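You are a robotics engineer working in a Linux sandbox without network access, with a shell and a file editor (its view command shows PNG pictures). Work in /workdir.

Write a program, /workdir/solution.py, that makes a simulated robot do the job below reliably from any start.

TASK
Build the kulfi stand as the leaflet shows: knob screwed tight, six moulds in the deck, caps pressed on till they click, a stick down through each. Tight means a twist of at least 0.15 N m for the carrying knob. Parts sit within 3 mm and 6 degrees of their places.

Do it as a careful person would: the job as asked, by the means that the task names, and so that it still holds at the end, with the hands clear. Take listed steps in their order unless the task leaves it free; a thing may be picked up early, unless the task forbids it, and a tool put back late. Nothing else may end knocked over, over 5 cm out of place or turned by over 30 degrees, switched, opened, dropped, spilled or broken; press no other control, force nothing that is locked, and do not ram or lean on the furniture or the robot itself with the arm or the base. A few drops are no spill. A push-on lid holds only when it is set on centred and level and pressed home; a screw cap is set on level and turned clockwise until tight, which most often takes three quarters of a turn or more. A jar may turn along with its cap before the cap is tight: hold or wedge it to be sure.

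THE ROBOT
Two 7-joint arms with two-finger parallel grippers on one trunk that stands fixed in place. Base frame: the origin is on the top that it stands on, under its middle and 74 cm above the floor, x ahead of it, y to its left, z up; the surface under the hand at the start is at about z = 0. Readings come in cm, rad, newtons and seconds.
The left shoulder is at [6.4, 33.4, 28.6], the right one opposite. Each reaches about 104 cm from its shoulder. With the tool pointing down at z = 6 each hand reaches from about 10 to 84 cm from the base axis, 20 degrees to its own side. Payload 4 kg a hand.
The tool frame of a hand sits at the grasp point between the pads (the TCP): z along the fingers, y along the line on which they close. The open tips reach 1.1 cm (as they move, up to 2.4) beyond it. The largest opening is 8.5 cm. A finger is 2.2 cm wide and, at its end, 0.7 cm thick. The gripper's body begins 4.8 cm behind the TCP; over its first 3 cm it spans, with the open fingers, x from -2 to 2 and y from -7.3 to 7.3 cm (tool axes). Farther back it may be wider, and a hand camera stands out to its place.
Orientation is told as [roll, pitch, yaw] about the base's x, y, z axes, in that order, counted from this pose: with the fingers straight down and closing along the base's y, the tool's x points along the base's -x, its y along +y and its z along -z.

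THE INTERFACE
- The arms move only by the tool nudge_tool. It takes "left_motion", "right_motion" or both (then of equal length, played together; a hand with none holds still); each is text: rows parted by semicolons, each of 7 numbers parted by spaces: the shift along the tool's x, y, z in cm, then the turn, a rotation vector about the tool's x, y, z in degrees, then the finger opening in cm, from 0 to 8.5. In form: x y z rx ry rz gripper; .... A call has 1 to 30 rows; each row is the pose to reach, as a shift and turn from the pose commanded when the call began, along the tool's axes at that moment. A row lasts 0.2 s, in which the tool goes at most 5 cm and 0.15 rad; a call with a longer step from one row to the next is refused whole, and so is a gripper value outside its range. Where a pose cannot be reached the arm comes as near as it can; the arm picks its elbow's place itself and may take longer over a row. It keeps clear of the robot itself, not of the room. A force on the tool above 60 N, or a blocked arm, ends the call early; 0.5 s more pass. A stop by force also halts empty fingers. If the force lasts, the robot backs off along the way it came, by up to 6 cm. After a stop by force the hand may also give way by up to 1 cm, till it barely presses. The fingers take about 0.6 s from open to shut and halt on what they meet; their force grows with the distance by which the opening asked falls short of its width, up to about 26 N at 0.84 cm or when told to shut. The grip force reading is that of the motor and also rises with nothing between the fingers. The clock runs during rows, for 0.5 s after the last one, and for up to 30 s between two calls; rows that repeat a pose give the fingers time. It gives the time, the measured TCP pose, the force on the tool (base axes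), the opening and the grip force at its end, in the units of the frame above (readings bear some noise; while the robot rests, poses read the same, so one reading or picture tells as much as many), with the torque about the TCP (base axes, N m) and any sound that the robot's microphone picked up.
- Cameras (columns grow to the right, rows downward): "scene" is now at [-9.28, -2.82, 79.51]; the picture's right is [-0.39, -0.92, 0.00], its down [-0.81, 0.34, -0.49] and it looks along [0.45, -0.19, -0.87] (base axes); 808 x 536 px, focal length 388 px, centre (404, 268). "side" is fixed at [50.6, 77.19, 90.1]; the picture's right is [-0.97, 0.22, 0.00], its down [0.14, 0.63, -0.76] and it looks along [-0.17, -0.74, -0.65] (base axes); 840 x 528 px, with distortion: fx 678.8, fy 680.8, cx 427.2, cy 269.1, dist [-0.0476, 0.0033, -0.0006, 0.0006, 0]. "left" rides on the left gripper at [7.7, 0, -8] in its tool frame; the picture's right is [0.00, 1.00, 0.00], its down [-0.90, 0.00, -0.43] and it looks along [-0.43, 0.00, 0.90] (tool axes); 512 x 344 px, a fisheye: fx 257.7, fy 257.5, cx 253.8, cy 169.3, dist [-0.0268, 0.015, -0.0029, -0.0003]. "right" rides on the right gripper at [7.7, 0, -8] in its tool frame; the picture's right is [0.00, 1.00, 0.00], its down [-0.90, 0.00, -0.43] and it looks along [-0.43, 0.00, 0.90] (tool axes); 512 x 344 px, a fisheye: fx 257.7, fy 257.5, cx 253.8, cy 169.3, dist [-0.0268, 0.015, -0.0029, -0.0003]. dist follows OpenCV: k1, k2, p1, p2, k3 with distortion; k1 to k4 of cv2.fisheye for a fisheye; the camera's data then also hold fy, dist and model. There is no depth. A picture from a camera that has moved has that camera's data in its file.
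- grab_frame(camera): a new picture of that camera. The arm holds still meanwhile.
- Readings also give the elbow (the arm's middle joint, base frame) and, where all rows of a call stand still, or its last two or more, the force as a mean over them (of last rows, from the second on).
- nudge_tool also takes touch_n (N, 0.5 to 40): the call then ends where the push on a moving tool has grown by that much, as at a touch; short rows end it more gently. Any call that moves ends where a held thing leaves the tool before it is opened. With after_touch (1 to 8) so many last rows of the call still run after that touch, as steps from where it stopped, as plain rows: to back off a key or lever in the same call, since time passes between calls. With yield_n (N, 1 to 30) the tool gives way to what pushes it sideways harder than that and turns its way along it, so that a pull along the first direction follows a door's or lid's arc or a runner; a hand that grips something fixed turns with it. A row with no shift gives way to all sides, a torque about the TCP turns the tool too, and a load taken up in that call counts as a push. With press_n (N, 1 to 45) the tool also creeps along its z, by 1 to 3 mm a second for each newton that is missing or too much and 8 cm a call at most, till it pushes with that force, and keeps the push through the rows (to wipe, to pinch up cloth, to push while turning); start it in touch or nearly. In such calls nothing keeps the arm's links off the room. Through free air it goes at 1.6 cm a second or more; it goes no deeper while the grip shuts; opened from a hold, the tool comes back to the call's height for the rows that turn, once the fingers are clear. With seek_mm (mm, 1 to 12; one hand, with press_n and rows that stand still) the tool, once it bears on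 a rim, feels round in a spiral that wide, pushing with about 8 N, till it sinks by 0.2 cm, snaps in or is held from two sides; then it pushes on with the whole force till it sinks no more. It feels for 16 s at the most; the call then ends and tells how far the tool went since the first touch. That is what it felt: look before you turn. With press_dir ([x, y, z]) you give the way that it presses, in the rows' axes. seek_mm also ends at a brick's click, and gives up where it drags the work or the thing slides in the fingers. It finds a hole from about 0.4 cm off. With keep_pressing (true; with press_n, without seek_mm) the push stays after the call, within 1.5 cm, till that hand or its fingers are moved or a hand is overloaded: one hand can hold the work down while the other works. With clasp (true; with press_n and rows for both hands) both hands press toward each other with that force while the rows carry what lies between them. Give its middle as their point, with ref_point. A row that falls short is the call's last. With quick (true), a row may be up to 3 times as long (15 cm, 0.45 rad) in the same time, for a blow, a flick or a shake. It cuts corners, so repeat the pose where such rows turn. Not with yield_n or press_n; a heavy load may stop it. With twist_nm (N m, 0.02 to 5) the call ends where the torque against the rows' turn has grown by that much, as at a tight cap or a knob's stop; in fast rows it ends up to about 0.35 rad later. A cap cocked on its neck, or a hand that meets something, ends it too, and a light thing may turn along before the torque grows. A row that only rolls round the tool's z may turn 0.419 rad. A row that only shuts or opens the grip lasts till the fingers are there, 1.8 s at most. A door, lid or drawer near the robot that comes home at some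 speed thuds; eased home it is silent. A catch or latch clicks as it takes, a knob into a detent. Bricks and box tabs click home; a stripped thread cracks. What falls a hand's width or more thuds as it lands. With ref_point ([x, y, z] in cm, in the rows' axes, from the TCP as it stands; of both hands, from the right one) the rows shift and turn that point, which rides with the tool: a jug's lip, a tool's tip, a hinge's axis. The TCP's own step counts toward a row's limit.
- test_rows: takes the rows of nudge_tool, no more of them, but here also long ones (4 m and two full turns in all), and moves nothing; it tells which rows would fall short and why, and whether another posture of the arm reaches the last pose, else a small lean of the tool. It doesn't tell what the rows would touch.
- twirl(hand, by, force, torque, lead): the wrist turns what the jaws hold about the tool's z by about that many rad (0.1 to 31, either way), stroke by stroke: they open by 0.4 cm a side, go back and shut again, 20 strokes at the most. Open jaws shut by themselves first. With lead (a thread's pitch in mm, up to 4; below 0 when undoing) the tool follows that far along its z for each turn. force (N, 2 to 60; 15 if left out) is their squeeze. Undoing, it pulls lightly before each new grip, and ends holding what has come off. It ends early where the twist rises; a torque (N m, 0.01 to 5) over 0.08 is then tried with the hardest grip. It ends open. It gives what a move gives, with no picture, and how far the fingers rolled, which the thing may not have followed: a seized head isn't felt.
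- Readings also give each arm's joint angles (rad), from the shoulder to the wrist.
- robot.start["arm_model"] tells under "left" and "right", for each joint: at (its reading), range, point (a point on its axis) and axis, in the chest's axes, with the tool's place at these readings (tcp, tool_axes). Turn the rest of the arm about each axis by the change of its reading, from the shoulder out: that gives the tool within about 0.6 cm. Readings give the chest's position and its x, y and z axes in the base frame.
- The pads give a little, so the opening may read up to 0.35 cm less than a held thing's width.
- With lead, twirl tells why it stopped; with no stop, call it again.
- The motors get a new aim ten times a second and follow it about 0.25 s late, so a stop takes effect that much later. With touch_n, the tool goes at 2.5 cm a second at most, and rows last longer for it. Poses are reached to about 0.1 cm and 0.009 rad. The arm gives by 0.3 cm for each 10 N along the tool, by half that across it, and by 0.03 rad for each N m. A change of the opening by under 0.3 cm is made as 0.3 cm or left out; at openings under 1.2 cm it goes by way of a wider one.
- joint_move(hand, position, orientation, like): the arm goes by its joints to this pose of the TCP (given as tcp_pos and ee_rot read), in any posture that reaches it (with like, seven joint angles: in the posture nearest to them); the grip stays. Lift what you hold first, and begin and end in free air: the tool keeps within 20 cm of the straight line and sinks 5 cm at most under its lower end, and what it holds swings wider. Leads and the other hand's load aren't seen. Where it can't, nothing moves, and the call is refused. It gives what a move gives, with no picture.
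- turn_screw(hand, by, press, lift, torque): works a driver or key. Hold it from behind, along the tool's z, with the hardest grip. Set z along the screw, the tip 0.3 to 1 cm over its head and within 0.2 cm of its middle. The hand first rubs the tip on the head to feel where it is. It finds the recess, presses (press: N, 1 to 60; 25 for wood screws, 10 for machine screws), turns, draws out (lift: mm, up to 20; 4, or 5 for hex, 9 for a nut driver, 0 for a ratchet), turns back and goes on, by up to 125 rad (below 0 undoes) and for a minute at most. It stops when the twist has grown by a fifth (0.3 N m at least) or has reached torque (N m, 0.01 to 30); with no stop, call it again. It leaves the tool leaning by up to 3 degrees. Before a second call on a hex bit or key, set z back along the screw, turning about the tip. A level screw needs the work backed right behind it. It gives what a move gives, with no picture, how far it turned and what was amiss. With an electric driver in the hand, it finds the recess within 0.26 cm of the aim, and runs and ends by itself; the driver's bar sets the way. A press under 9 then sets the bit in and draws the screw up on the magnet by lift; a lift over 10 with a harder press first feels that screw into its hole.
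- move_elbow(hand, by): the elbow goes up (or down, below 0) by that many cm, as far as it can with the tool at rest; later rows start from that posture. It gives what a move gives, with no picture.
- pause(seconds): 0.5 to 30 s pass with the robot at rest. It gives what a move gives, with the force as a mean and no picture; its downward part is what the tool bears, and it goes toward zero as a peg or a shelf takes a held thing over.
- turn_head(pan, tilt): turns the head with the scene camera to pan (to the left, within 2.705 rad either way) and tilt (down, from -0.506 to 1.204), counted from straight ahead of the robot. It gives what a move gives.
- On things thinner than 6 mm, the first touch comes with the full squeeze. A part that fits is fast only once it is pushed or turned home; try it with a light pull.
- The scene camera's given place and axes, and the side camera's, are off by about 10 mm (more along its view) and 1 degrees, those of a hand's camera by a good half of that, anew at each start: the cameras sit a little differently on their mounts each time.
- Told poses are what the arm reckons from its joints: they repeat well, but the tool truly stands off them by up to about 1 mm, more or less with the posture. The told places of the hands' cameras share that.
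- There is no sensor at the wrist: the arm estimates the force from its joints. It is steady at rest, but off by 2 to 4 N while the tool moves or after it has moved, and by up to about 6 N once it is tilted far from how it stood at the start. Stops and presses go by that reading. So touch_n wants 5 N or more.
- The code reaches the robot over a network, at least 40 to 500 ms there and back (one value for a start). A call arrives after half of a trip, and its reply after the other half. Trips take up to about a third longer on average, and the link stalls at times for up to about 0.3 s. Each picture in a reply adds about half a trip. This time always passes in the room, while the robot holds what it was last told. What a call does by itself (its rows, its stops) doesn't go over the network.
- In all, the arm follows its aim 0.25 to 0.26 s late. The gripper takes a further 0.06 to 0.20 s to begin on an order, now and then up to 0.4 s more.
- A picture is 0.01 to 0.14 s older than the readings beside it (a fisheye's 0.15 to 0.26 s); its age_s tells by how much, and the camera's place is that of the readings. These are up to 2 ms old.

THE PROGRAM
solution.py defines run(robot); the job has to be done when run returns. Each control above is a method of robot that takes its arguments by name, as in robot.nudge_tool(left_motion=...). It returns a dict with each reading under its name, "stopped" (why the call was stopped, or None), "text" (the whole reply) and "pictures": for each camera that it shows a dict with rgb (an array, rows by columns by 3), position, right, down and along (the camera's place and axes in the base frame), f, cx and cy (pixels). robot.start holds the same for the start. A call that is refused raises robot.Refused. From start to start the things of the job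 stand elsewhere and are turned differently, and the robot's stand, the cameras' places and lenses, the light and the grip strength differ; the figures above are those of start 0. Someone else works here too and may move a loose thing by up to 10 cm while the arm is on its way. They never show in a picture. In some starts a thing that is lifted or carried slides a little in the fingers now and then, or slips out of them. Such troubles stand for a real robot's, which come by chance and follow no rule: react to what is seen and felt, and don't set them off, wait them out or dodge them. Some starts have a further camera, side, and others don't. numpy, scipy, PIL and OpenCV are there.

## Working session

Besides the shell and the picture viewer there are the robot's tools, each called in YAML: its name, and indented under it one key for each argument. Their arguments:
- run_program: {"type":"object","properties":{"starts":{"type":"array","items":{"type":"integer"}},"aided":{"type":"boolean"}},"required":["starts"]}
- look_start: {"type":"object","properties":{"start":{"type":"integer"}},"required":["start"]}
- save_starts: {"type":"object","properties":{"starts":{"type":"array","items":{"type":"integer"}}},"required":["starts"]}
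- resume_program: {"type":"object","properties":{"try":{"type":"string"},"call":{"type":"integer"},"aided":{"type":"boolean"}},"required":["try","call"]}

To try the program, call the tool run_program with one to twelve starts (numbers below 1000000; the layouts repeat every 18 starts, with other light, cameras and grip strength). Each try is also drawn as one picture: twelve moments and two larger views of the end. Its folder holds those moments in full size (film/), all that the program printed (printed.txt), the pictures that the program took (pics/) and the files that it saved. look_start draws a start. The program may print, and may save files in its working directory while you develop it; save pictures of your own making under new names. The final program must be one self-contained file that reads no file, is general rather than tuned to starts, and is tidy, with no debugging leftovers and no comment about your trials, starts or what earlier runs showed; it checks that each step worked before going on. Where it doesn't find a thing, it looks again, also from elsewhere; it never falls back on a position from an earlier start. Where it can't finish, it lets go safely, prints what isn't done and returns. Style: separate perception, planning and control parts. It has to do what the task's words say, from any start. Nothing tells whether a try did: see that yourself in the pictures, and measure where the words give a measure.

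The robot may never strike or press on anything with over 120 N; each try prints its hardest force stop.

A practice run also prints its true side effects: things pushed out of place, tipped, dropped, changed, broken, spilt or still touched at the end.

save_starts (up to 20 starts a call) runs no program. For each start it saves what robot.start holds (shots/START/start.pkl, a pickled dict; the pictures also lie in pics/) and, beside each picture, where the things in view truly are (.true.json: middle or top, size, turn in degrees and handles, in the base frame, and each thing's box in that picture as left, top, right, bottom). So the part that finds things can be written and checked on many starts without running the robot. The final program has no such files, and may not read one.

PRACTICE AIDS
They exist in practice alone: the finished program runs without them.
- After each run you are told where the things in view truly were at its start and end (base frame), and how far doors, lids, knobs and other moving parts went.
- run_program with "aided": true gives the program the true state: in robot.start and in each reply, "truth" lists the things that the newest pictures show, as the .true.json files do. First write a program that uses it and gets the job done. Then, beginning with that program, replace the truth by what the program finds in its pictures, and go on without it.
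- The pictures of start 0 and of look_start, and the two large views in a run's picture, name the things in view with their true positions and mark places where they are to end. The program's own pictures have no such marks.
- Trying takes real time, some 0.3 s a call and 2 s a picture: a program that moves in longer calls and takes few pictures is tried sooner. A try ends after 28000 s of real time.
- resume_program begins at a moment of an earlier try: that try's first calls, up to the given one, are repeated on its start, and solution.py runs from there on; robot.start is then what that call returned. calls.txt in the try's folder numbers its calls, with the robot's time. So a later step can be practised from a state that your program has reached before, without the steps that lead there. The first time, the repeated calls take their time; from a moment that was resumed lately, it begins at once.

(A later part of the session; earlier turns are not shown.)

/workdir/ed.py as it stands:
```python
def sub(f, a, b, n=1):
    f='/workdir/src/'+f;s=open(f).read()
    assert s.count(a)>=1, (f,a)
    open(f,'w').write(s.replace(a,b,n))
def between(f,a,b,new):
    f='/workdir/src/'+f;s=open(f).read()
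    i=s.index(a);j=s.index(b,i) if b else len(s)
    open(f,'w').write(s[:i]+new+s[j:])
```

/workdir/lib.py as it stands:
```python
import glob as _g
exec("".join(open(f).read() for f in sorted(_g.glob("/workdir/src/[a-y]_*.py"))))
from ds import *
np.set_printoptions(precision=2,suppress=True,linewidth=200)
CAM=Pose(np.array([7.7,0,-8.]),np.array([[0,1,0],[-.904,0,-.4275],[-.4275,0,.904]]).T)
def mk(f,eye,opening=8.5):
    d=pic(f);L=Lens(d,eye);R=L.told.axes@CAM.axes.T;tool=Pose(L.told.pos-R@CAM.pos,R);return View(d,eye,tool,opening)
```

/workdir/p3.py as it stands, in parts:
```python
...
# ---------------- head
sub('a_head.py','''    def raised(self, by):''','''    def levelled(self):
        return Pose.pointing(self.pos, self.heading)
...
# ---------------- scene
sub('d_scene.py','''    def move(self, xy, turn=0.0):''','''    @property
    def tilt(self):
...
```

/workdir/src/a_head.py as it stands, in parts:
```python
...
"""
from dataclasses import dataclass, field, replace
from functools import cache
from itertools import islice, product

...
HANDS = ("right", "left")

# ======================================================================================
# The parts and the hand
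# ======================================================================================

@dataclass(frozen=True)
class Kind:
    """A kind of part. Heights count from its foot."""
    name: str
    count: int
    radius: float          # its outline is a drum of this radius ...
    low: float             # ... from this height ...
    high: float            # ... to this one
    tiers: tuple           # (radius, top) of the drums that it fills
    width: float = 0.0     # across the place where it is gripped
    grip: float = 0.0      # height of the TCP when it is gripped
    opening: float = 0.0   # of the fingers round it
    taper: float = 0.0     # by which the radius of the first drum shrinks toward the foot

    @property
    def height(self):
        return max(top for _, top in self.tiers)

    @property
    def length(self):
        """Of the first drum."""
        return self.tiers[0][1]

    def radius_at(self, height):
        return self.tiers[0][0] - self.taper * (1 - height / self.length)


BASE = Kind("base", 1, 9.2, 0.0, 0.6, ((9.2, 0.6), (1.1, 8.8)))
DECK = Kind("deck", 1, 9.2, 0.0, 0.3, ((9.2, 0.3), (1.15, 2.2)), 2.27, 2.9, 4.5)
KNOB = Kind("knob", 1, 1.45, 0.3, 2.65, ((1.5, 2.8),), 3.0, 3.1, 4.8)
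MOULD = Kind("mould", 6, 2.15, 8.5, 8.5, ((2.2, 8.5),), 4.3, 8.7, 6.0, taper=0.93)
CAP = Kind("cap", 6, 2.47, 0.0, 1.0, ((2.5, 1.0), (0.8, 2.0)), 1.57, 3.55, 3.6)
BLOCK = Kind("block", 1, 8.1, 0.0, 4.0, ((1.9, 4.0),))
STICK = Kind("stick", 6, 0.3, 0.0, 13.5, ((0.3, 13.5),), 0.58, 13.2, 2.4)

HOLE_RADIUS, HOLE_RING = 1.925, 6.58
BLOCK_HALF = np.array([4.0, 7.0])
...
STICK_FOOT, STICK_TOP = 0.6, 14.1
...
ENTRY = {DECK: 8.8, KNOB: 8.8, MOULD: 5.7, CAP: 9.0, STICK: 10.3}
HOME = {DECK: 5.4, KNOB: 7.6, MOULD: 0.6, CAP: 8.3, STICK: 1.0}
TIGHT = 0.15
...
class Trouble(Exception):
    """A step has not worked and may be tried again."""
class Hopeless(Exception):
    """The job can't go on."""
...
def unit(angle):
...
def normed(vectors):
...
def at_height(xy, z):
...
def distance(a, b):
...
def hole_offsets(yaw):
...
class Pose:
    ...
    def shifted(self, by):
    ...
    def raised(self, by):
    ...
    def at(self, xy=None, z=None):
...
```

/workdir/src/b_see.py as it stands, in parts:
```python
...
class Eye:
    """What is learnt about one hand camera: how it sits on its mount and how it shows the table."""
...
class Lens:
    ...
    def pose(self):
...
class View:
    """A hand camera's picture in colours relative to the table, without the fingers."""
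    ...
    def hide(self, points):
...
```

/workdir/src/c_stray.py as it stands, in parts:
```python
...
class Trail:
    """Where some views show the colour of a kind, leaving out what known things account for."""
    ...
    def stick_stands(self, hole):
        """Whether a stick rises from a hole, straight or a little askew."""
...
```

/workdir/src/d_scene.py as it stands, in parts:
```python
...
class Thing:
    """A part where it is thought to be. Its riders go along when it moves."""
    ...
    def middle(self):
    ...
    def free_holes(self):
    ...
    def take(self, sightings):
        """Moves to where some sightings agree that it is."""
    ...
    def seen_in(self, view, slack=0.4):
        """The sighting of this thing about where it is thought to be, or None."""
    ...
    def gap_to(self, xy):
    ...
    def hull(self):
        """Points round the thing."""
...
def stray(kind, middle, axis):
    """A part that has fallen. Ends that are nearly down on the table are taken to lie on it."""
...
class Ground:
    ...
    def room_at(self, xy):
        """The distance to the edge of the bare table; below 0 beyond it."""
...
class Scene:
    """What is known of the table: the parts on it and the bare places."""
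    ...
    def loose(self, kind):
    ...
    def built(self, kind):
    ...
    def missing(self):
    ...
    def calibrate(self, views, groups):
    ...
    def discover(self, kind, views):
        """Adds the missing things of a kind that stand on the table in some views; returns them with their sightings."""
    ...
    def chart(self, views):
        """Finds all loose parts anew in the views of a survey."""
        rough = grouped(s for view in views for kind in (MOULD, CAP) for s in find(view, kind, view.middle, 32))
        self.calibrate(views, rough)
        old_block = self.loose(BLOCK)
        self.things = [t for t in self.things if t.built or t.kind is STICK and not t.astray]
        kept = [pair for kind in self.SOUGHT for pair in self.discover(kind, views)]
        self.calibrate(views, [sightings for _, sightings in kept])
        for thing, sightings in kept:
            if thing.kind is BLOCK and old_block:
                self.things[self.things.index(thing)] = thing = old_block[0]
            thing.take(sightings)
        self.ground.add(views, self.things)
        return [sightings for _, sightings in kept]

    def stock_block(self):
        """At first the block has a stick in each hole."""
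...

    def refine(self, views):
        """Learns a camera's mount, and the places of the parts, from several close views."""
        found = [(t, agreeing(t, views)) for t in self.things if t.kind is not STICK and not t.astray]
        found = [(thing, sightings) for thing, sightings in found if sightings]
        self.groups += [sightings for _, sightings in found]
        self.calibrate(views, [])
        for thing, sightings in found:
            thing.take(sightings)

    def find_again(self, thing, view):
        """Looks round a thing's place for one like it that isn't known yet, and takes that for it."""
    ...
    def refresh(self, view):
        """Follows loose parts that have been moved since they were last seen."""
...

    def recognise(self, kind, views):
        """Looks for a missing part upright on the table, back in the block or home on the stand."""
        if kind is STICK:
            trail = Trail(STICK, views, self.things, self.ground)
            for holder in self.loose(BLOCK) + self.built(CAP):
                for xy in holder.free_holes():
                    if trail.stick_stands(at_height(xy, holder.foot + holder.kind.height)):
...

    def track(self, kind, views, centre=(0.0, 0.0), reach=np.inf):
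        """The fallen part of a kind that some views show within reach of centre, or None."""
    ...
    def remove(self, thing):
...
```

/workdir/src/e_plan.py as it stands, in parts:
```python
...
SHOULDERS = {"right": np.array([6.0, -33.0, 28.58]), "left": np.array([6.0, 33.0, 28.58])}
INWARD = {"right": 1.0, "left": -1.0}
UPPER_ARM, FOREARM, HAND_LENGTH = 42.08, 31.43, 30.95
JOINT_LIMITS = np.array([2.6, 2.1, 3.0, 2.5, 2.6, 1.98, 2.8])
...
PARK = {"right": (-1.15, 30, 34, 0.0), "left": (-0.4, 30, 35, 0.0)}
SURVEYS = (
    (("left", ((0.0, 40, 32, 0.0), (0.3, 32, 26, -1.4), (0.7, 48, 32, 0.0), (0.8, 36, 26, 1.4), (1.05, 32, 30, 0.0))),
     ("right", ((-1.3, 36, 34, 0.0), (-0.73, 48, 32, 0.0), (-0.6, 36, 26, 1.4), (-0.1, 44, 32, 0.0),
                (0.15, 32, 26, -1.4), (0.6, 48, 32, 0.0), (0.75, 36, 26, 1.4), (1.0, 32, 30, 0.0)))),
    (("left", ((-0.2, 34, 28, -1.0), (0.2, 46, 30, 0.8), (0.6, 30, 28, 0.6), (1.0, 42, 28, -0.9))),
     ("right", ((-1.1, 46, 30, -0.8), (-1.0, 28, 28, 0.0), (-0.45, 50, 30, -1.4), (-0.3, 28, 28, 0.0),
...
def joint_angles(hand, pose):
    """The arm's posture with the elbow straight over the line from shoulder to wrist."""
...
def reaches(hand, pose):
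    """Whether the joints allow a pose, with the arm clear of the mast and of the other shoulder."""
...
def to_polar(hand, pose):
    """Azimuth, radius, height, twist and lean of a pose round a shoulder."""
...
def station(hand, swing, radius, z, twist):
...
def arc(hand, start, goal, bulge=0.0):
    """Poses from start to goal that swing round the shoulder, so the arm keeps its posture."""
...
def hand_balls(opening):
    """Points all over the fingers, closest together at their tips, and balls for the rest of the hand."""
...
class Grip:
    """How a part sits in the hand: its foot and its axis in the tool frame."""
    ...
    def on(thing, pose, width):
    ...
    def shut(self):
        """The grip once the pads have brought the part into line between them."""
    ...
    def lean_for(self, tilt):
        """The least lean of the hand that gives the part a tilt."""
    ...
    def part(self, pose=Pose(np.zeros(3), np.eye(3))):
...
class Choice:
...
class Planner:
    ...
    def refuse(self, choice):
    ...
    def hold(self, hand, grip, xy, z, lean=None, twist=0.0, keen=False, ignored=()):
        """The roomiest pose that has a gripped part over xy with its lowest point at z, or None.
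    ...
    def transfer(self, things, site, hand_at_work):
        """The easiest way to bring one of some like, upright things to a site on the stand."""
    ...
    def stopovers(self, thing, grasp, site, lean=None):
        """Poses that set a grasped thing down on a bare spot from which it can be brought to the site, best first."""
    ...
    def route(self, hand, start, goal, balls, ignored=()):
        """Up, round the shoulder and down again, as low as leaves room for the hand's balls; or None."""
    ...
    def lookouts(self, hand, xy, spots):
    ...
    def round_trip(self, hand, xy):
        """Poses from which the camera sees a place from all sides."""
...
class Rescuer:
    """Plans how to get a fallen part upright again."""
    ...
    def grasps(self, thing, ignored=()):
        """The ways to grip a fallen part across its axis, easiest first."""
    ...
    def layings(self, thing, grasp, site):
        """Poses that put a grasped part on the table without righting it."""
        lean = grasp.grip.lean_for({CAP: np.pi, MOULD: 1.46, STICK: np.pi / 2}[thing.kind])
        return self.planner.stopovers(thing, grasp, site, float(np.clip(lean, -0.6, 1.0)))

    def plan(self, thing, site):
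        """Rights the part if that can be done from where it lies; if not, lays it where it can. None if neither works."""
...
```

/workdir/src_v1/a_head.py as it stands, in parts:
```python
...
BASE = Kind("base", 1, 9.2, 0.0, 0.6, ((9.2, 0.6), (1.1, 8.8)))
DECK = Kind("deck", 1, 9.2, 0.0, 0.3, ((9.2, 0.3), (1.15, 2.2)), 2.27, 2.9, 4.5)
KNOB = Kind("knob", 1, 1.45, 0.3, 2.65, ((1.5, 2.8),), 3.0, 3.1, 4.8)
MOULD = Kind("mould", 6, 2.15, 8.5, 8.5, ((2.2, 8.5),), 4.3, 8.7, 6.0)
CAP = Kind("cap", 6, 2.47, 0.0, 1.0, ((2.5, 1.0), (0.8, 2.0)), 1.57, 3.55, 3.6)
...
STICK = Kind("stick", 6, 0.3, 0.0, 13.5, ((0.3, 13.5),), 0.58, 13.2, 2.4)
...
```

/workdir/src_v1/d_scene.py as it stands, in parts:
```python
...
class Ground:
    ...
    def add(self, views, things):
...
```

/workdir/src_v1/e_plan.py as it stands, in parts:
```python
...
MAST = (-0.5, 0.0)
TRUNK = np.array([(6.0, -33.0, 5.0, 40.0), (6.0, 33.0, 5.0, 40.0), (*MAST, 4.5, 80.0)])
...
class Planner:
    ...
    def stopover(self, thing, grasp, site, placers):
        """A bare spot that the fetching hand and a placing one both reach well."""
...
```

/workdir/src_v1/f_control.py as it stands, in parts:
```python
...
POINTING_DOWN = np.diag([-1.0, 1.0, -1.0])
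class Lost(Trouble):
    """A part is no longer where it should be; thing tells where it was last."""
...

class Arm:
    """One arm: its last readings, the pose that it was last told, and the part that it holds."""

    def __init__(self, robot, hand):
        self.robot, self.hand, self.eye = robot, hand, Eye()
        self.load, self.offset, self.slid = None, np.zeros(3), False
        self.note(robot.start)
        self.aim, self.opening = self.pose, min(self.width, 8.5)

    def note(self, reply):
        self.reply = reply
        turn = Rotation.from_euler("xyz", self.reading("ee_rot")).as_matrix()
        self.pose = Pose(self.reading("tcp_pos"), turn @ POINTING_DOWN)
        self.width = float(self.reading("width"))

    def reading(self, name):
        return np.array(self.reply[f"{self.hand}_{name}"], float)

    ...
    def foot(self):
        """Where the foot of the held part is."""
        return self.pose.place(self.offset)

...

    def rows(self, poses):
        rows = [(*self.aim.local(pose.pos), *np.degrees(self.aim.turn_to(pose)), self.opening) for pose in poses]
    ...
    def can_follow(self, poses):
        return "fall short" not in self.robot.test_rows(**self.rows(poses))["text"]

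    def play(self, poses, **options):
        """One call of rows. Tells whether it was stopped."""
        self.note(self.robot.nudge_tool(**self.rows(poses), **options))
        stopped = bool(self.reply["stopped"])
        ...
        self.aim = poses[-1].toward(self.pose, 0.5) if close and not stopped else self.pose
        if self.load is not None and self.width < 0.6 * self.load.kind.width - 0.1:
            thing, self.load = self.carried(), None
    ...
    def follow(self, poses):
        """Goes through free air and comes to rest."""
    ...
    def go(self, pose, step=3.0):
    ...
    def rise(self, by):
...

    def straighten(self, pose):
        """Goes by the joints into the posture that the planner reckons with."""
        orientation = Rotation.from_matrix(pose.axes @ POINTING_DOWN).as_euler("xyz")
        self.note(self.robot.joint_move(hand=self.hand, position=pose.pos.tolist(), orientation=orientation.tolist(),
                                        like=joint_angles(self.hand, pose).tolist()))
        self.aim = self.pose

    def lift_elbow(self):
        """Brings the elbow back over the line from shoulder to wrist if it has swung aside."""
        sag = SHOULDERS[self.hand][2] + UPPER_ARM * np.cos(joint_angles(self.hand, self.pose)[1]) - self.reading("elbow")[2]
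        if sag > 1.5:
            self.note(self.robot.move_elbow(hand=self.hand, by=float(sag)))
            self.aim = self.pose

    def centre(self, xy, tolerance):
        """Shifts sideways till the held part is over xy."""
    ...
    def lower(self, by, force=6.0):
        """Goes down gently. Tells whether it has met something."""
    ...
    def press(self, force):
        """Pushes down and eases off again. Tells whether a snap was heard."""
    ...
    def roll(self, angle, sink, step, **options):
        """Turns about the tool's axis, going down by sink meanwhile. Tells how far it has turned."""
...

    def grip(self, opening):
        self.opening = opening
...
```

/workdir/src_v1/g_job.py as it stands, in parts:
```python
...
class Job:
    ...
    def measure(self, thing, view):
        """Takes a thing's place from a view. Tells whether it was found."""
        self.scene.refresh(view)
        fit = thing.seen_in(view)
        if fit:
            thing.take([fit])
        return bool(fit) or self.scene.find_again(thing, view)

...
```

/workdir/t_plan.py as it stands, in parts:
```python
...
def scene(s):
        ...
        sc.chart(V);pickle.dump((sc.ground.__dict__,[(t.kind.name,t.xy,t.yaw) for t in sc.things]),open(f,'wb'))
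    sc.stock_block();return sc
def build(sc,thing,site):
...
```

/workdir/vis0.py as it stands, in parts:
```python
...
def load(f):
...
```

```bash
cd /workdir && python - <<'E'
from ed import *
between('e_plan.py','def reaches(','def azimuth','''def reaches(hand, pose):
    """Whether the joints allow a pose, with the arm clear of the mast and of the other shoulder.

    A wrist that is nearly straight can't bend sideways without spinning round.
    """
    angles = joint_angles(hand, pose)
    shoulder = SHOULDERS[hand][:2]
    arm = np.linspace(shoulder, (pose.pos - HAND_LENGTH * pose.axes[:, 2])[:2], 20)
    return angles[3] > 0.35 and np.all(abs(angles) < JOINT_LIMITS) and (angles[5] > 0.25 or abs(angles[4]) < 0.6) \\
        and np.linalg.norm(arm - MAST, axis=1).min() > 10.5 and distance(arm[-1], shoulder * [1, -1]) > 16.0


''')
E
cat > t_resc.py <<'E'
from t_plan import *
import collections
N=int(sys.argv[2]);kind={k.name:k for k in (MOULD,CAP,STICK)}[sys.argv[1]];res=collections.Counter();T0=time.time();tm=[]
for s in map(int,sys.argv[3:]):
  rng=np.random.default_rng(s)
  for n in range(N):
    sc=scene(s);P=Planner(sc);R=Rescuer(P);base=sc.loose(BASE)[0]
    for k in (DECK,KNOB,MOULD,CAP,STICK):
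        for i in range(k.count if k is not kind else rng.integers(6)):
            t=sc.loose(k)[rng.integers(len(sc.loose(k)))];sc.remove(t);build(sc,t,base.xy+(hole_offsets(0)[i] if k.count>1 else 0))
        if k is kind: break
    site=base.xy+hole_offsets(0)[len(sc.built(kind))]
    t=sc.loose(kind)[rng.integers(len(sc.loose(kind)))];sc.remove(t)
    while 1:
        xy=t.xy+(base.xy-t.xy)*rng.uniform(0,.7)+rng.normal(size=2)*5;d=unit(rng.uniform(0,6.28))
        th=stray(kind,at_height(xy,1.5 if kind is CAP else 0.3),normed(at_height(d*1e-3,-1) if kind is CAP else at_height(d,0)))
        h=th.hull()[:,:2]
        if sc.ground.room_at(h).min()>0.5 and min(o.gap_to(h).min() for o in sc.things)>0 and np.linalg.norm(h[:,None]-TRUNK[:,:2],axis=2).min()>5: break
    sc.add(th);t0=time.time();p=R.plan(th,site);tm.append(time.time()-t0)
    if p is None: res['none']+=1;print(s,'NONE',xy.round(),d.round(1),len(R.grasps(th)),'grasps base',base.xy.round());continue
    g=p.grasp
    direct=p.stopover is None or g.grip.part(p.stopover.pose).tilt<1.1
    res[('direct' if direct else 'lay',g.hand[0],round(g.pose.lean,2))]+=1
    if not P.route(g.hand,station(g.hand,*PARK[g.hand]),g.pose.raised(6),hand_balls(g.grip.opening)): print(s,'NOWAY',xy.round())
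print(kind.name,sorted(res.items(),key=str),'time mean %.1f max %.1f'%(np.mean(tm),max(tm)))
E
(timeout 550 python t_resc.py stick 3 $(seq 0 17) > v/o1 2>&1 & timeout 550 python t_resc.py mould 3 $(seq 0 17) > v/o2 2>&1; wait; cat v/o1 v/o2)
```

```text
2 NONE [ 45. -13.] [ 1.  -0.2] 0 grasps base [42.  1.]
3 NONE [ 40. -28.] [-1.  0.] 0 grasps base [ 37. -18.]
4 NONE [ 47. -41.] [ 1.  -0.1] 0 grasps base [ 42. -30.]
5 NONE [ 49. -47.] [-0.1 -1. ] 0 grasps base [ 40. -41.]
5 NONE [ 40. -54.] [-1.   0.1] 0 grasps base [ 40. -41.]
6 NONE [ 39. -15.] [0.9 0.3] 0 grasps base [36. -6.]
6 NONE [ 39. -18.] [0.8 0.6] 0 grasps base [36. -6.]
11 NONE [ 52. -21.] [0.1 1. ] 0 grasps base [ 40. -21.]
12 NONE [ 46. -43.] [-0.3 -0.9] 0 grasps base [ 38. -38.]
13 NONE [ 37. -51.] [-1.   0.1] 0 grasps base [ 38. -38.]
14 NONE [ 39. -35.] [ 1.  -0.2] 0 grasps base [ 41. -25.]
16 NONE [ 45. -30.] [ 1.  -0.3] 0 grasps base [ 41. -14.]
stick [('none', 12), (('direct', 'l', -0.0), 1), (('direct', 'l', 0.25), 2), (('direct', 'r', -0.25), 4), (('direct', 'r', -0.5), 2), (('direct', 'r', 0.0), 14), (('direct', 'r', 0.25), 2), (('direct', 'r', 0.5), 3), (('direct', 'r', 0.75), 2), (('lay', 'l', 0.0), 1), (('lay', 'r', -0.25), 1), (('lay', 'r', -0.5), 1), (('lay', 'r', 0.0), 7), (('lay', 'r', 0.25), 2)] time mean 1.2 max 13.7
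2 NONE [31.  8.] [-0.4 -0.9] 0 grasps base [42.  1.]
5 NONE [ 33. -32.] [0.9 0.4] 0 grasps base [ 40. -41.]
6 NONE [33.  8.] [-1.  -0.2] 0 grasps base [36. -6.]
7 NONE [ 33. -22.] [-0.7 -0.7] 0 grasps base [ 41. -30.]
7 NONE [ 30. -20.] [-0.4 -0.9] 0 grasps base [ 41. -30.]
11 NONE [ 29. -27.] [-0.6  0.8] 0 grasps base [ 40. -21.]
13 NONE [ 29. -29.] [-0.8 -0.7] 0 grasps base [ 38. -38.]
14 NONE [ 30. -28.] [ 0.4 -0.9] 0 grasps base [ 41. -25.]
15 NONE [ 24. -17.] [-0.2 -1. ] 0 grasps base [ 38. -18.]
16 NONE [30. -3.] [-0.3 -0.9] 0 grasps base [ 41. -14.]
mould [('none', 10), (('direct', 'l', -0.25), 1), (('direct', 'l', -0.5), 1), (('direct', 'l', 0.0), 11), (('direct', 'r', -0.25), 3), (('direct', 'r', -0.5), 2), (('direct', 'r', 0.0), 15), (('direct', 'r', 0.75), 1), (('lay', 'l', -0.0), 1), (('lay', 'r', -0.25), 4), (('lay', 'r', -0.5), 3), (('lay', 'r', 0.0), 2)] time mean 0.3 max 1.4
```

```bash
cd /workdir && cat > p4.py <<'E'
from ed import *
between('f_control.py','class Arm:','    def note(','''class Arm:
    """One arm: its last readings, the pose that it was last told, and its grip on what it holds."""

    def __init__(self, robot, hand):
        self.robot, self.hand, self.eye = robot, hand, Eye()
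        self.load, self.slid = None, False
        self.note(robot.start)
        self.aim, self.opening = self.pose, min(self.width, 8.5)

    def order(self, tool, **arguments):
        try:
            return getattr(self.robot, tool)(**arguments)
        except self.robot.Refused as refusal:
            raise Trouble(f"{tool} was refused: {refusal}") from refusal

''')
between('f_control.py','''        return self.pose.place(self.offset)''','    def rows(','''        return self.pose.place(self.load.foot)

    def carried(self):
        """The held part where it is now."""
        return self.load.part(self.pose)

    def balls(self):
        return self.load.balls() if self.load else hand_balls(self.opening)

''')
sub('f_control.py','''        return "fall short" not in self.robot.test_rows(**self.rows(poses))["text"]''','''        sparse = poses[::-(len(poses) // 24 + 1)][::-1]
        return "fall short" not in self.order("test_rows", **self.rows(sparse))["text"]''')
sub('f_control.py','self.robot.nudge_tool(**self.rows(poses), **options)','self.order("nudge_tool", **self.rows(poses), **options)')
sub('f_control.py','if self.load is not None and self.width < 0.6 * self.load.kind.width - 0.1:','if self.load and self.width < 0.6 * self.load.width - 0.1:')
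between('f_control.py','    def straighten(','    def lift_elbow','''    def straighten(self, pose):
        """Rises, then goes by the joints to a high pose in the posture that the planner reckons with."""
        self.rise(max(36.0 - self.pose.pos[2], 0.5))
        orientation = Rotation.from_matrix(pose.axes @ POINTING_DOWN).as_euler("xyz")
        self.note(self.order("joint_move", hand=self.hand, position=pose.pos.tolist(), orientation=orientation.tolist(),
                             like=joint_angles(self.hand, pose).tolist()))
        self.aim = self.pose

    def is_twisted(self):
        """Whether the arm has got into another posture than the planner reckons with."""
        return abs(self.reading("joint angles") - joint_angles(self.hand, self.pose)).max() > 2.0

''')
sub('f_control.py','self.robot.move_elbow(hand=self.hand, by=float(sag))','self.order("move_elbow", hand=self.hand, by=float(sag))')
between('f_control.py','    def grip(self',None,'''    def set_fingers(self, opening):
        self.opening = opening
        self.play([self.aim] * 2)

    def seize(self, thing, width):
        """Shuts the fingers on a thing. Tells whether they hold something of about that width."""
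        self.set_fingers(0.0)
        if abs(self.width - width) > (0.3 + 0.1 * width * thing.astray):
            return False
        self.load, self.slid = Grip.on(thing, self.pose, width).shut(), False
        return True

    def release(self):
        """Opens the fingers. Returns the part as it is left."""
        thing, opening, self.load = self.carried(), self.load.opening, None
        self.set_fingers(opening)
        return thing

    def look(self):
        """Takes a picture. A held part is measured in it and then left out of it."""
        picture = self.order("grab_frame", camera=self.hand)["pictures"][self.hand]
        view = View(picture, self.eye, self.pose, self.width)
        if self.load:
            held = self.carried()
            if held.kind is not STICK:
                fit = held.seen_in(view)
                self.slid = not fit or distance(fit.xy, held.xy) > 0.22
                if not self.slid:
                    held.take([fit])
                    self.load = Grip.on(held, self.pose, self.load.width)
            view.hide(held.hull())
        return view
''')
open('src/g_job.py','w').write('''

# ======================================================================================
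# The job
# ======================================================================================

def search_pattern(step):
    """Offsets at which to try a fit: the middle, then two rings round it."""
    inner, outer = unit(np.array([0, 3, 1, 4, 2, 5]) * np.pi / 3), unit(np.arange(12) * np.pi / 6)
    return np.vstack([np.zeros((1, 2)), step * inner, 2 * step * outer])


class Job:
    ATTEMPTS = 8
    SEARCH_STEP = {DECK: 0.13, KNOB: 0.13, MOULD: 0.4, CAP: 0.12, STICK: 0.35}
    STROKE, PITCH = 4.4, 0.125

    def __init__(self, robot):
        self.arms = {hand: Arm(robot, hand) for hand in HANDS}
        self.arm = self.arms["right"]
        self.acquainted = set()
        self.scene = Scene()
        self.planner = Planner(self.scene)
        self.rescuer = Rescuer(self.planner)
        self.lost = None

    # ---- the steps of the leaflet

    def undone(self):
        """The kinds of parts that are still to be fitted, in the leaflet's order."""
        return [kind for kind in (DECK, KNOB, MOULD, CAP, STICK) if len(self.scene.built(kind)) < kind.count]

    def next_step(self):
        if not self.scene.things:
            return self.begin
        if self.lost:
            return self.search
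        steps = {DECK: self.fit_deck, KNOB: self.fit_knob, MOULD: self.fit_mould, CAP: self.fit_cap, STICK: self.fit_stick}
        return next((steps[kind] for kind in self.undone()), None)

    def begin(self):
        for hand in ("left", "right"):
            self.arms[hand].opening = 8.5
            self.arms[hand].straighten(station(hand, *PARK[hand]))
        self.scene.groups += self.survey()

    def fit_deck(self):
        base = self.stand()
        if not self.arm.load:
            self.take_over(self.plan(DECK, base.xy).grasp.hand, base.xy)
            self.inspect(base)
        if self.fetch(DECK, base.xy):
            self.insert(base, lambda: base.xy)
            deck = self.let_go(base.xy, None)
            deck.riders.append(base)
            base.built = True
            self.inspect(deck)

    def fit_knob(self):
        deck = self.stand()
        if self.fetch(KNOB, deck.xy):
            self.insert(deck, lambda: deck.xy)
            self.screw()
            self.let_go(deck.xy, deck)
            self.arm.lift_elbow()
            self.inspect(deck)

    def fit_mould(self):
        deck = self.stand()
        if self.fetch(MOULD, deck.free_holes()[0]):
            self.insert(deck, lambda: deck.free_holes()[0])
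            self.check(self.let_go(deck.free_holes()[0], deck))

    def fit_cap(self):
        mould = self.easiest_site(MOULD)
        if self.fetch(CAP, mould.xy):
            self.insert(mould, lambda: mould.xy)
            if not any(self.arm.press(force) for force in (24, 30, 36)):
                raise Trouble("the cap didn't click")
            self.let_go(self.arm.foot[:2], mould)

    def fit_stick(self):
        cap = self.easiest_site(CAP)
        if self.fetch(STICK, cap.xy):
            self.insert(cap, lambda: cap.xy)
            self.check(self.let_go(cap.xy, cap))

    def stand(self):
        return (self.scene.built(DECK) or self.scene.loose(BASE))[0]

    def easiest_site(self, kind):
        """A fitted part that still lacks its next one. The farthest go first, so that the last is easy to get at."""
        return max((t for t in self.scene.built(kind) if not t.riders), key=lambda t: round(t.xy[0]))

    # ---- getting about

    def travel(self, pose):
        arm = self.arm
        way = self.planner.route(arm.hand, arm.aim, pose, arm.balls())
        if way is None:
            raise Trouble(f"there is no free way for the {arm.hand} hand")
        arm.follow(way)

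    def park(self):
        self.travel(station(self.arm.hand, *PARK[self.arm.hand]))

    def change_to(self, hand):
        if hand != self.arm.hand:
            self.park()
            self.arm = self.arms[hand]

    def take_over(self, hand, xy):
        """Makes a hand the one at work. The first time, its camera is calibrated over xy."""
        self.change_to(hand)
        if hand not in self.acquainted:
            self.arm.opening = 8.5
            spots = ((27, 1.0), (19, 2.1), (19, 0.0), (19, -2.1), (27, -1.0))
            self.scene.refine([self.look_from(pose) for pose in self.planner.lookouts(hand, xy, spots)])
            self.acquainted.add(hand)

    # ---- looking

    def look_from(self, pose):
        self.travel(pose)
        return self.arm.look()

    def survey(self):
        """Looks over the whole table; if a part is missing, from further places, and for fallen parts."""
        views = []
        for tour in SURVEYS:
            for hand, stations in tour:
                self.change_to(hand)
                self.arm.opening = 8.5
                if views == [] and self.scene.things:
                    self.park()
                for place in stations:
                    self.arm.follow(arc(hand, self.arm.aim, station(hand, *place)))
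                    views.append(self.arm.look())
            sightings = self.scene.chart(views)
            if not self.scene.missing():
                return sightings
        for kind in self.scene.missing():
            places = [self.stand().xy] if self.scene.built(DECK) else []
            while kind in self.scene.missing():
                fallen = self.scene.track(kind, views)
                if not (fallen and self.seek(kind, fallen.middle[:2]) or places and self.seek(kind, places.pop())):
                    raise Hopeless(f"a {kind.name} can't be found")
        return sightings

    def search(self):
        """Looks for a lost part where it was last, then on the whole table."""
        found = self.seek(self.lost.kind, self.lost.middle[:2])
        self.lost = None
        if not found:
            self.survey()

    def seek(self, kind, xy):
        """Looks from all sides for a missing part near xy, however it lies. Tells whether it has been found."""
        for _ in range(3):
            trips = {hand: self.planner.round_trip(hand, xy) for hand in HANDS}
            self.take_over(max(HANDS, key=lambda hand: len(trips[hand]) + 1.5 * (hand == self.arm.hand)), xy)
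            self.arm.opening = 8.5
            views = [self.look_from(pose) for pose in trips[self.arm.hand]]
            if self.scene.recognise(kind, views):
                return True
            fallen = self.scene.track(kind, views, xy, 28.0)
            if fallen is None:
                break
            if distance(fallen.middle, xy) < 7.0:
                self.scene.add(fallen)
                return True
            xy = fallen.middle[:2]
        return False

    def measure(self, thing, view):
        """Takes a thing's place from a view. Tells whether it was found."""
        self.scene.refresh(view)
        fit = thing.seen_in(view)
        if fit:
            thing.take([fit])
        return bool(fit) or self.scene.find_again(thing, view)

    def inspect(self, thing):
        """Looks at a thing from above, and from other sides if it isn't found."""
        twist = np.clip(to_polar(self.arm.hand, self.arm.aim)[3], -1.0, 1.0)
        for pose in self.planner.lookouts(self.arm.hand, thing.xy, ((19, twist), (27, 0.0), (29, 1.6), (29, -1.6))):
            if self.measure(thing, self.look_from(pose)):
                return
        if thing.built or self.arm.load:
            raise Trouble(f"the {thing.kind.name} can't be seen")
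        if thing.kind.grip:
            self.lose(thing, "isn't where it was")
        self.survey()
        raise Trouble(f"the {thing.kind.name} wasn't where it had been")

    def check(self, thing):
        """Makes sure that a part that has just been let go sits in its place."""
        others = self.planner.lookouts(self.arm.hand, thing.xy, ((23, 0.0), (25, 1.6), (25, -1.6)))
        views = chain([self.arm.look()], map(self.look_from, others))
        if not any(self.scene.confirm(thing, view) for view in views):
            self.lose(thing, "isn't in its place")

    def lose(self, thing, how):
        self.scene.remove(thing)
        raise Lost(thing, how)

    # ---- fetching

    def plan(self, kind, site):
        """A fallen part comes first, if it can be got at."""
        if not self.scene.loose(kind):
            self.survey()
            raise Trouble(f"a {kind.name} was missing")
        things = self.scene.loose(kind)
        for thing in things:
            if thing.astray and (plan := self.rescuer.plan(thing, site)):
                return plan
        things = [thing for thing in things if not thing.astray]
        if things and (plan := self.planner.transfer(things, site, self.arm.hand)):
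            return plan
        raise Hopeless(f"no hand can get at a {kind.name}")

    def fetch(self, kind, site):
        """Picks a part of a kind up. Tells whether it is now in a grip in which it can go to the site."""
        if not self.arm.load:
            plan = self.plan(kind, site)
            self.take_over(plan.grasp.hand, plan.thing.xy if plan.stopover else site)
            if self.pick(plan.thing, plan.grasp) and plan.stopover:
                self.set_down(plan.stopover.pose, steady=not plan.thing.astray)
        return bool(self.arm.load)

    def pick(self, thing, grasp):
        """Tells whether the thing is in the hand; if it has moved, the grasp has to be planned anew."""
        arm, kind, planned_at, pose = self.arm, thing.kind, thing.xy, grasp.pose
        arm.opening = grasp.grip.opening
        way = self.planner.route(arm.hand, arm.aim, pose.raised(12.0), arm.balls())
        if way is None or not arm.can_follow(way + [pose]):
            self.planner.refuse(grasp)
            return False
        arm.follow(way)
        arm.lift_elbow()
        if thing.astray:
            arm.go(pose.raised(5.0))
        for height in () if thing.astray else (4.0, 2.5):
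            guide = self.scene.loose(BLOCK)[0] if kind is STICK else thing
            if not self.measure(guide, arm.look()):
                self.inspect(guide)
                return False
            if distance(planned_at, thing.xy) > 0.6:
                return False
            pose = grasp.pose.shifted([*(thing.xy - planned_at), 0.0])
            arm.go(pose.raised(height))
        arm.lower(arm.pose.pos[2] - pose.pos[2] + 0.15 * thing.astray)
        if arm.pose.pos[2] > pose.pos[2] + 0.4 or not arm.seize(thing, grasp.grip.width):
            arm.set_fingers(grasp.grip.opening)
            arm.rise(6.0)
            self.lose(thing, "couldn't be gripped")
        self.scene.remove(thing)
        arm.rise(6.5 if kind is STICK and not thing.astray else 3.0)
        return True

    def set_down(self, pose, steady):
        """Puts the held part on the table. Unless it is sure to stand there, it will be looked for."""
        arm = self.arm
        self.travel(pose.raised(3.0))
        arm.lower(arm.pose.pos[2] - pose.pos[2] + 0.3)
        thing = arm.release()
        if steady:
            self.scene.add(Thing(thing.kind, thing.xy, thing.yaw))
        else:
            self.lost = thing
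        arm.rise(6.0)

    def put_aside(self):
        """Stands the held part on the table, or lays it there if it is a stick, to be gripped anew."""
        arm, site = self.arm, self.stand().xy
        arm.rise(4.0)
        thing, grasp = arm.carried(), Choice(0.0, arm.hand, arm.aim, arm.load)
        spots = self.planner.stopovers(thing, grasp, site) if thing.kind is not STICK else ()
        down = next(chain(spots, self.rescuer.layings(thing, grasp, site)), None)
        if down:
            self.set_down(down.pose, steady=False)

    # ---- fitting

    def insert(self, guide, site):
        """Brings the held part to a site, which goes with the guide, and lowers it in till it stands."""
        arm, kind = self.arm, self.arm.load.kind
        self.sight(guide, site)
        deep = kind in (MOULD, STICK)
        inside = HOME[kind] + 2.5 if deep else HOME[kind] + 1.5 if kind is DECK else ENTRY[kind] - 0.25
        step, hover = self.SEARCH_STEP[kind], ENTRY[kind] + (2.5 if deep else 0.7)
        for offset in search_pattern(step)[:deep if arm.slid else None]:
            arm.go(arm.aim.shifted(at_height(site() + offset, hover) - arm.foot))
            arm.centre(site() + offset, step / 2)
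            met = arm.lower(arm.foot[2] - HOME[kind] + 0.6)
            if met and HOME[kind] + 1.5 < arm.foot[2] < ENTRY[kind] - 1.0:
                met = arm.lower(arm.foot[2] - HOME[kind] + 0.6, 8.0)
            if not met:
                arm.rise(hover - arm.foot[2])
                break
            if arm.foot[2] < inside:
                return
            hover = max(arm.foot[2], ENTRY[kind]) + 0.7
            arm.rise(hover - arm.foot[2])
        why = "has slid in the fingers" if arm.slid else "didn't go in"
        self.put_aside()
        raise Trouble(f"the {kind.name} {why}")

    def sight(self, guide, site):
        """Measures the guide, looking past the held part, and ends high over the site."""
        arm, kind = self.arm, self.arm.load.kind
        twist = self.STROKE / 2 if kind is KNOB else 0.0 if kind is DECK else to_polar(arm.hand, arm.aim)[3]
        for _ in range(3):
            planned_at = site()
            choice = self.planner.hold(arm.hand, arm.load, planned_at, HOME[kind], None, twist, kind in (KNOB, DECK))
            if choice is None:
                self.put_aside()
                raise Trouble(f"the {arm.hand} hand can't reach the stand")
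            tallest = max(t.foot + t.kind.height for t in self.scene.things if t.built or t.kind is BASE)
            above = choice.pose.raised(tallest + 2.7 - HOME[kind])
            aside = [0.0, 19.0 * -INWARD[arm.hand], -5.0] if kind is DECK else [-5.0, 0.0, 0.0]
            if abs(above.lean) > 0.3 or not self.measure(guide, self.look_from(above.shifted(above.axes @ aside))):
                self.inspect(guide)
            if distance(planned_at, site()) < 1.0:
                self.travel(above.shifted([*(site() - planned_at), 0.0]))
                if arm.slid:
                    arm.look()
                return
        raise Trouble("the stand doesn't keep its place")

    def screw(self):
        """Turns the knob clockwise, stroke by stroke, till the twist has stopped two strokes running."""
        arm, turned_in, stops = self.arm, 0.0, 0
        while turned_in < 60.0:
            start = arm.aim
            step = 0.2 if turned_in < 30.0 else 0.15
            angle = arm.roll(self.STROKE, self.STROKE * self.PITCH / (2 * np.pi), step, twist_nm=2 * TIGHT)
            turned_in += angle
            stops = stops + 1 if angle < (0.6 if stops else self.STROKE) else int(angle < self.STROKE)
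            if stops == 2:
                return
            knob = arm.release()
            arm.roll(-angle, 0.0, 0.2)
            arm.go(start.at(z=arm.pose.pos[2]))
            if not arm.seize(knob, KNOB.width):
                raise Lost(knob, "has come off")
        raise Trouble("the knob doesn't get tight")

    def let_go(self, xy, onto):
        held = self.arm.release()
        thing = self.scene.add(Thing(held.kind, np.array(xy), held.yaw, HOME[held.kind], built=True), onto)
        self.arm.rise(6.0)
        return thing

    # ---- the whole

    def work(self):
        """Takes step after step, and after a setback tries again from where things then are."""
        setbacks = idle = 0
        while step := self.next_step():
            fitted = sum(thing.built for thing in self.scene.things)
            try:
                if setbacks and self.arm.is_twisted():
                    self.arm.straighten(station(self.arm.hand, *PARK[self.arm.hand]))
                step()
            except Trouble as trouble:
                print(f"Setback: {trouble}.")
                self.lost = trouble.thing if isinstance(trouble, Lost) else self.lost
                setbacks += 1
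                self.back_off()
            idle += 1
            if sum(thing.built for thing in self.scene.things) > fitted:
                setbacks = idle = 0
            if setbacks > self.ATTEMPTS or idle > 5 * self.ATTEMPTS:
                raise Hopeless("the same step fails again and again")

    def back_off(self):
        try:
            self.arm.rise(float(np.clip(36.0 - self.arm.pose.pos[2], 0.5, 5.0)))
        except Lost as lost:
            self.lost = lost.thing

    def withdraw(self):
        """Puts down what is still held and takes the hand away from the work."""
        arm = self.arm
        with suppress(Trouble):
            if arm.load:
                self.put_aside()
        with suppress(Trouble):
            if arm.load:
                arm.lower(arm.carried().hull()[:, 2].min() + 0.5)
                arm.release()
        try:
            self.park()
        except Trouble:
            with suppress(Trouble):
                arm.rise(max(32.0 - arm.pose.pos[2], 0.5))

    def run(self):
        try:
            self.work()
            print("The kulfi stand is built.")
        except (Hopeless, Trouble) as reason:
            lacking = (f"{kind.count - len(self.scene.built(kind))} x {kind.name}" for kind in self.undone())
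            print(f"Stopped: {reason}. Not fitted: {', '.join(lacking)}.")
        self.withdraw()


def run(robot):
    Job(robot).run()
''')
sub('a_head.py','from itertools import islice','from itertools import chain, islice')
sub('a_head.py','from dataclasses','from contextlib import suppress\nfrom dataclasses')
sub('d_scene.py','''        old_block = self.loose(BLOCK)
''','''        old_block = self.loose(BLOCK)
''')
between('d_scene.py','''        old_block = self.loose(BLOCK)''','''    def refine(self''','''        known = {t.kind: t for t in self.loose(BLOCK) + self.loose(BASE)}
        self.things = [t for t in self.things if t.built or t.kind is STICK and not t.astray]
        kept = [pair for kind in self.SOUGHT for pair in self.discover(kind, views)]
        self.calibrate(views, [sightings for _, sightings in kept])
        for thing, sightings in kept:
            if thing.kind in known:
                self.things[self.things.index(thing)] = thing = known[thing.kind]
            thing.take(sightings)
        if not self.loose(STICK) and not self.built(STICK):
            for block in self.loose(BLOCK):
                for xy in block.free_holes():
                    self.add(Thing(STICK, xy, foot=STICK_FOOT), block)
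        self.ground.add(views, self.things)
        return [sightings for _, sightings in kept]

''')
sub('d_scene.py','''    def recognise(self''','''    def confirm(self, thing, view):
        """Whether a view shows a fitted part in its place. The place is put right by it."""
        if thing.kind is STICK:
            others = [t for t in self.things if t is not thing]
            return Trail(STICK, [view], others, self.ground).stick_stands(at_height(thing.xy, ENTRY[STICK]))
        fit = thing.seen_in(view)
        if fit:
            thing.take([fit])
        return bool(fit)

    def recognise(self''')
sub('e_plan.py','''        lean = grasp.grip.lean_for({CAP: np.pi, MOULD: 1.46, STICK: np.pi / 2}[thing.kind])
        return self.planner.stopovers(thing, grasp, site, float(np.clip(lean, -0.6, 1.0)))
''','''        lean = grasp.grip.lean_for(self.RESTING.get(thing.kind, 0.0))
        yield from self.planner.stopovers(thing, grasp, site, float(np.clip(lean, -0.6, 1.0)))
''')
sub('e_plan.py','''    BITES =''','''    RESTING = {MOULD: 1.46, CAP: np.pi, STICK: np.pi / 2}
    BITES =''')
sub('g_job.py','''        self.scene.refresh(view)
        fit = thing.seen_in(view)
        if fit:
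            thing.take([fit])
        return bool(fit) or self.scene.find_again(thing, view)''','''        self.scene.refresh(view)
        return self.scene.confirm(thing, view) or self.scene.find_again(thing, view)''')
sub('d_scene.py','Whether a view shows a fitted part in its place.','Whether a view shows a thing about in its place.')
sub('t_plan.py'.join(['../','']),'sc.stock_block();return sc','''b=sc.loose(BLOCK)[0]
    for xy in b.free_holes(): sc.add(Thing(STICK,xy,foot=STICK_FOOT),b)
    return sc''')
E
python p4.py && ./mk.sh final
```

```text
1949 solution.py
```

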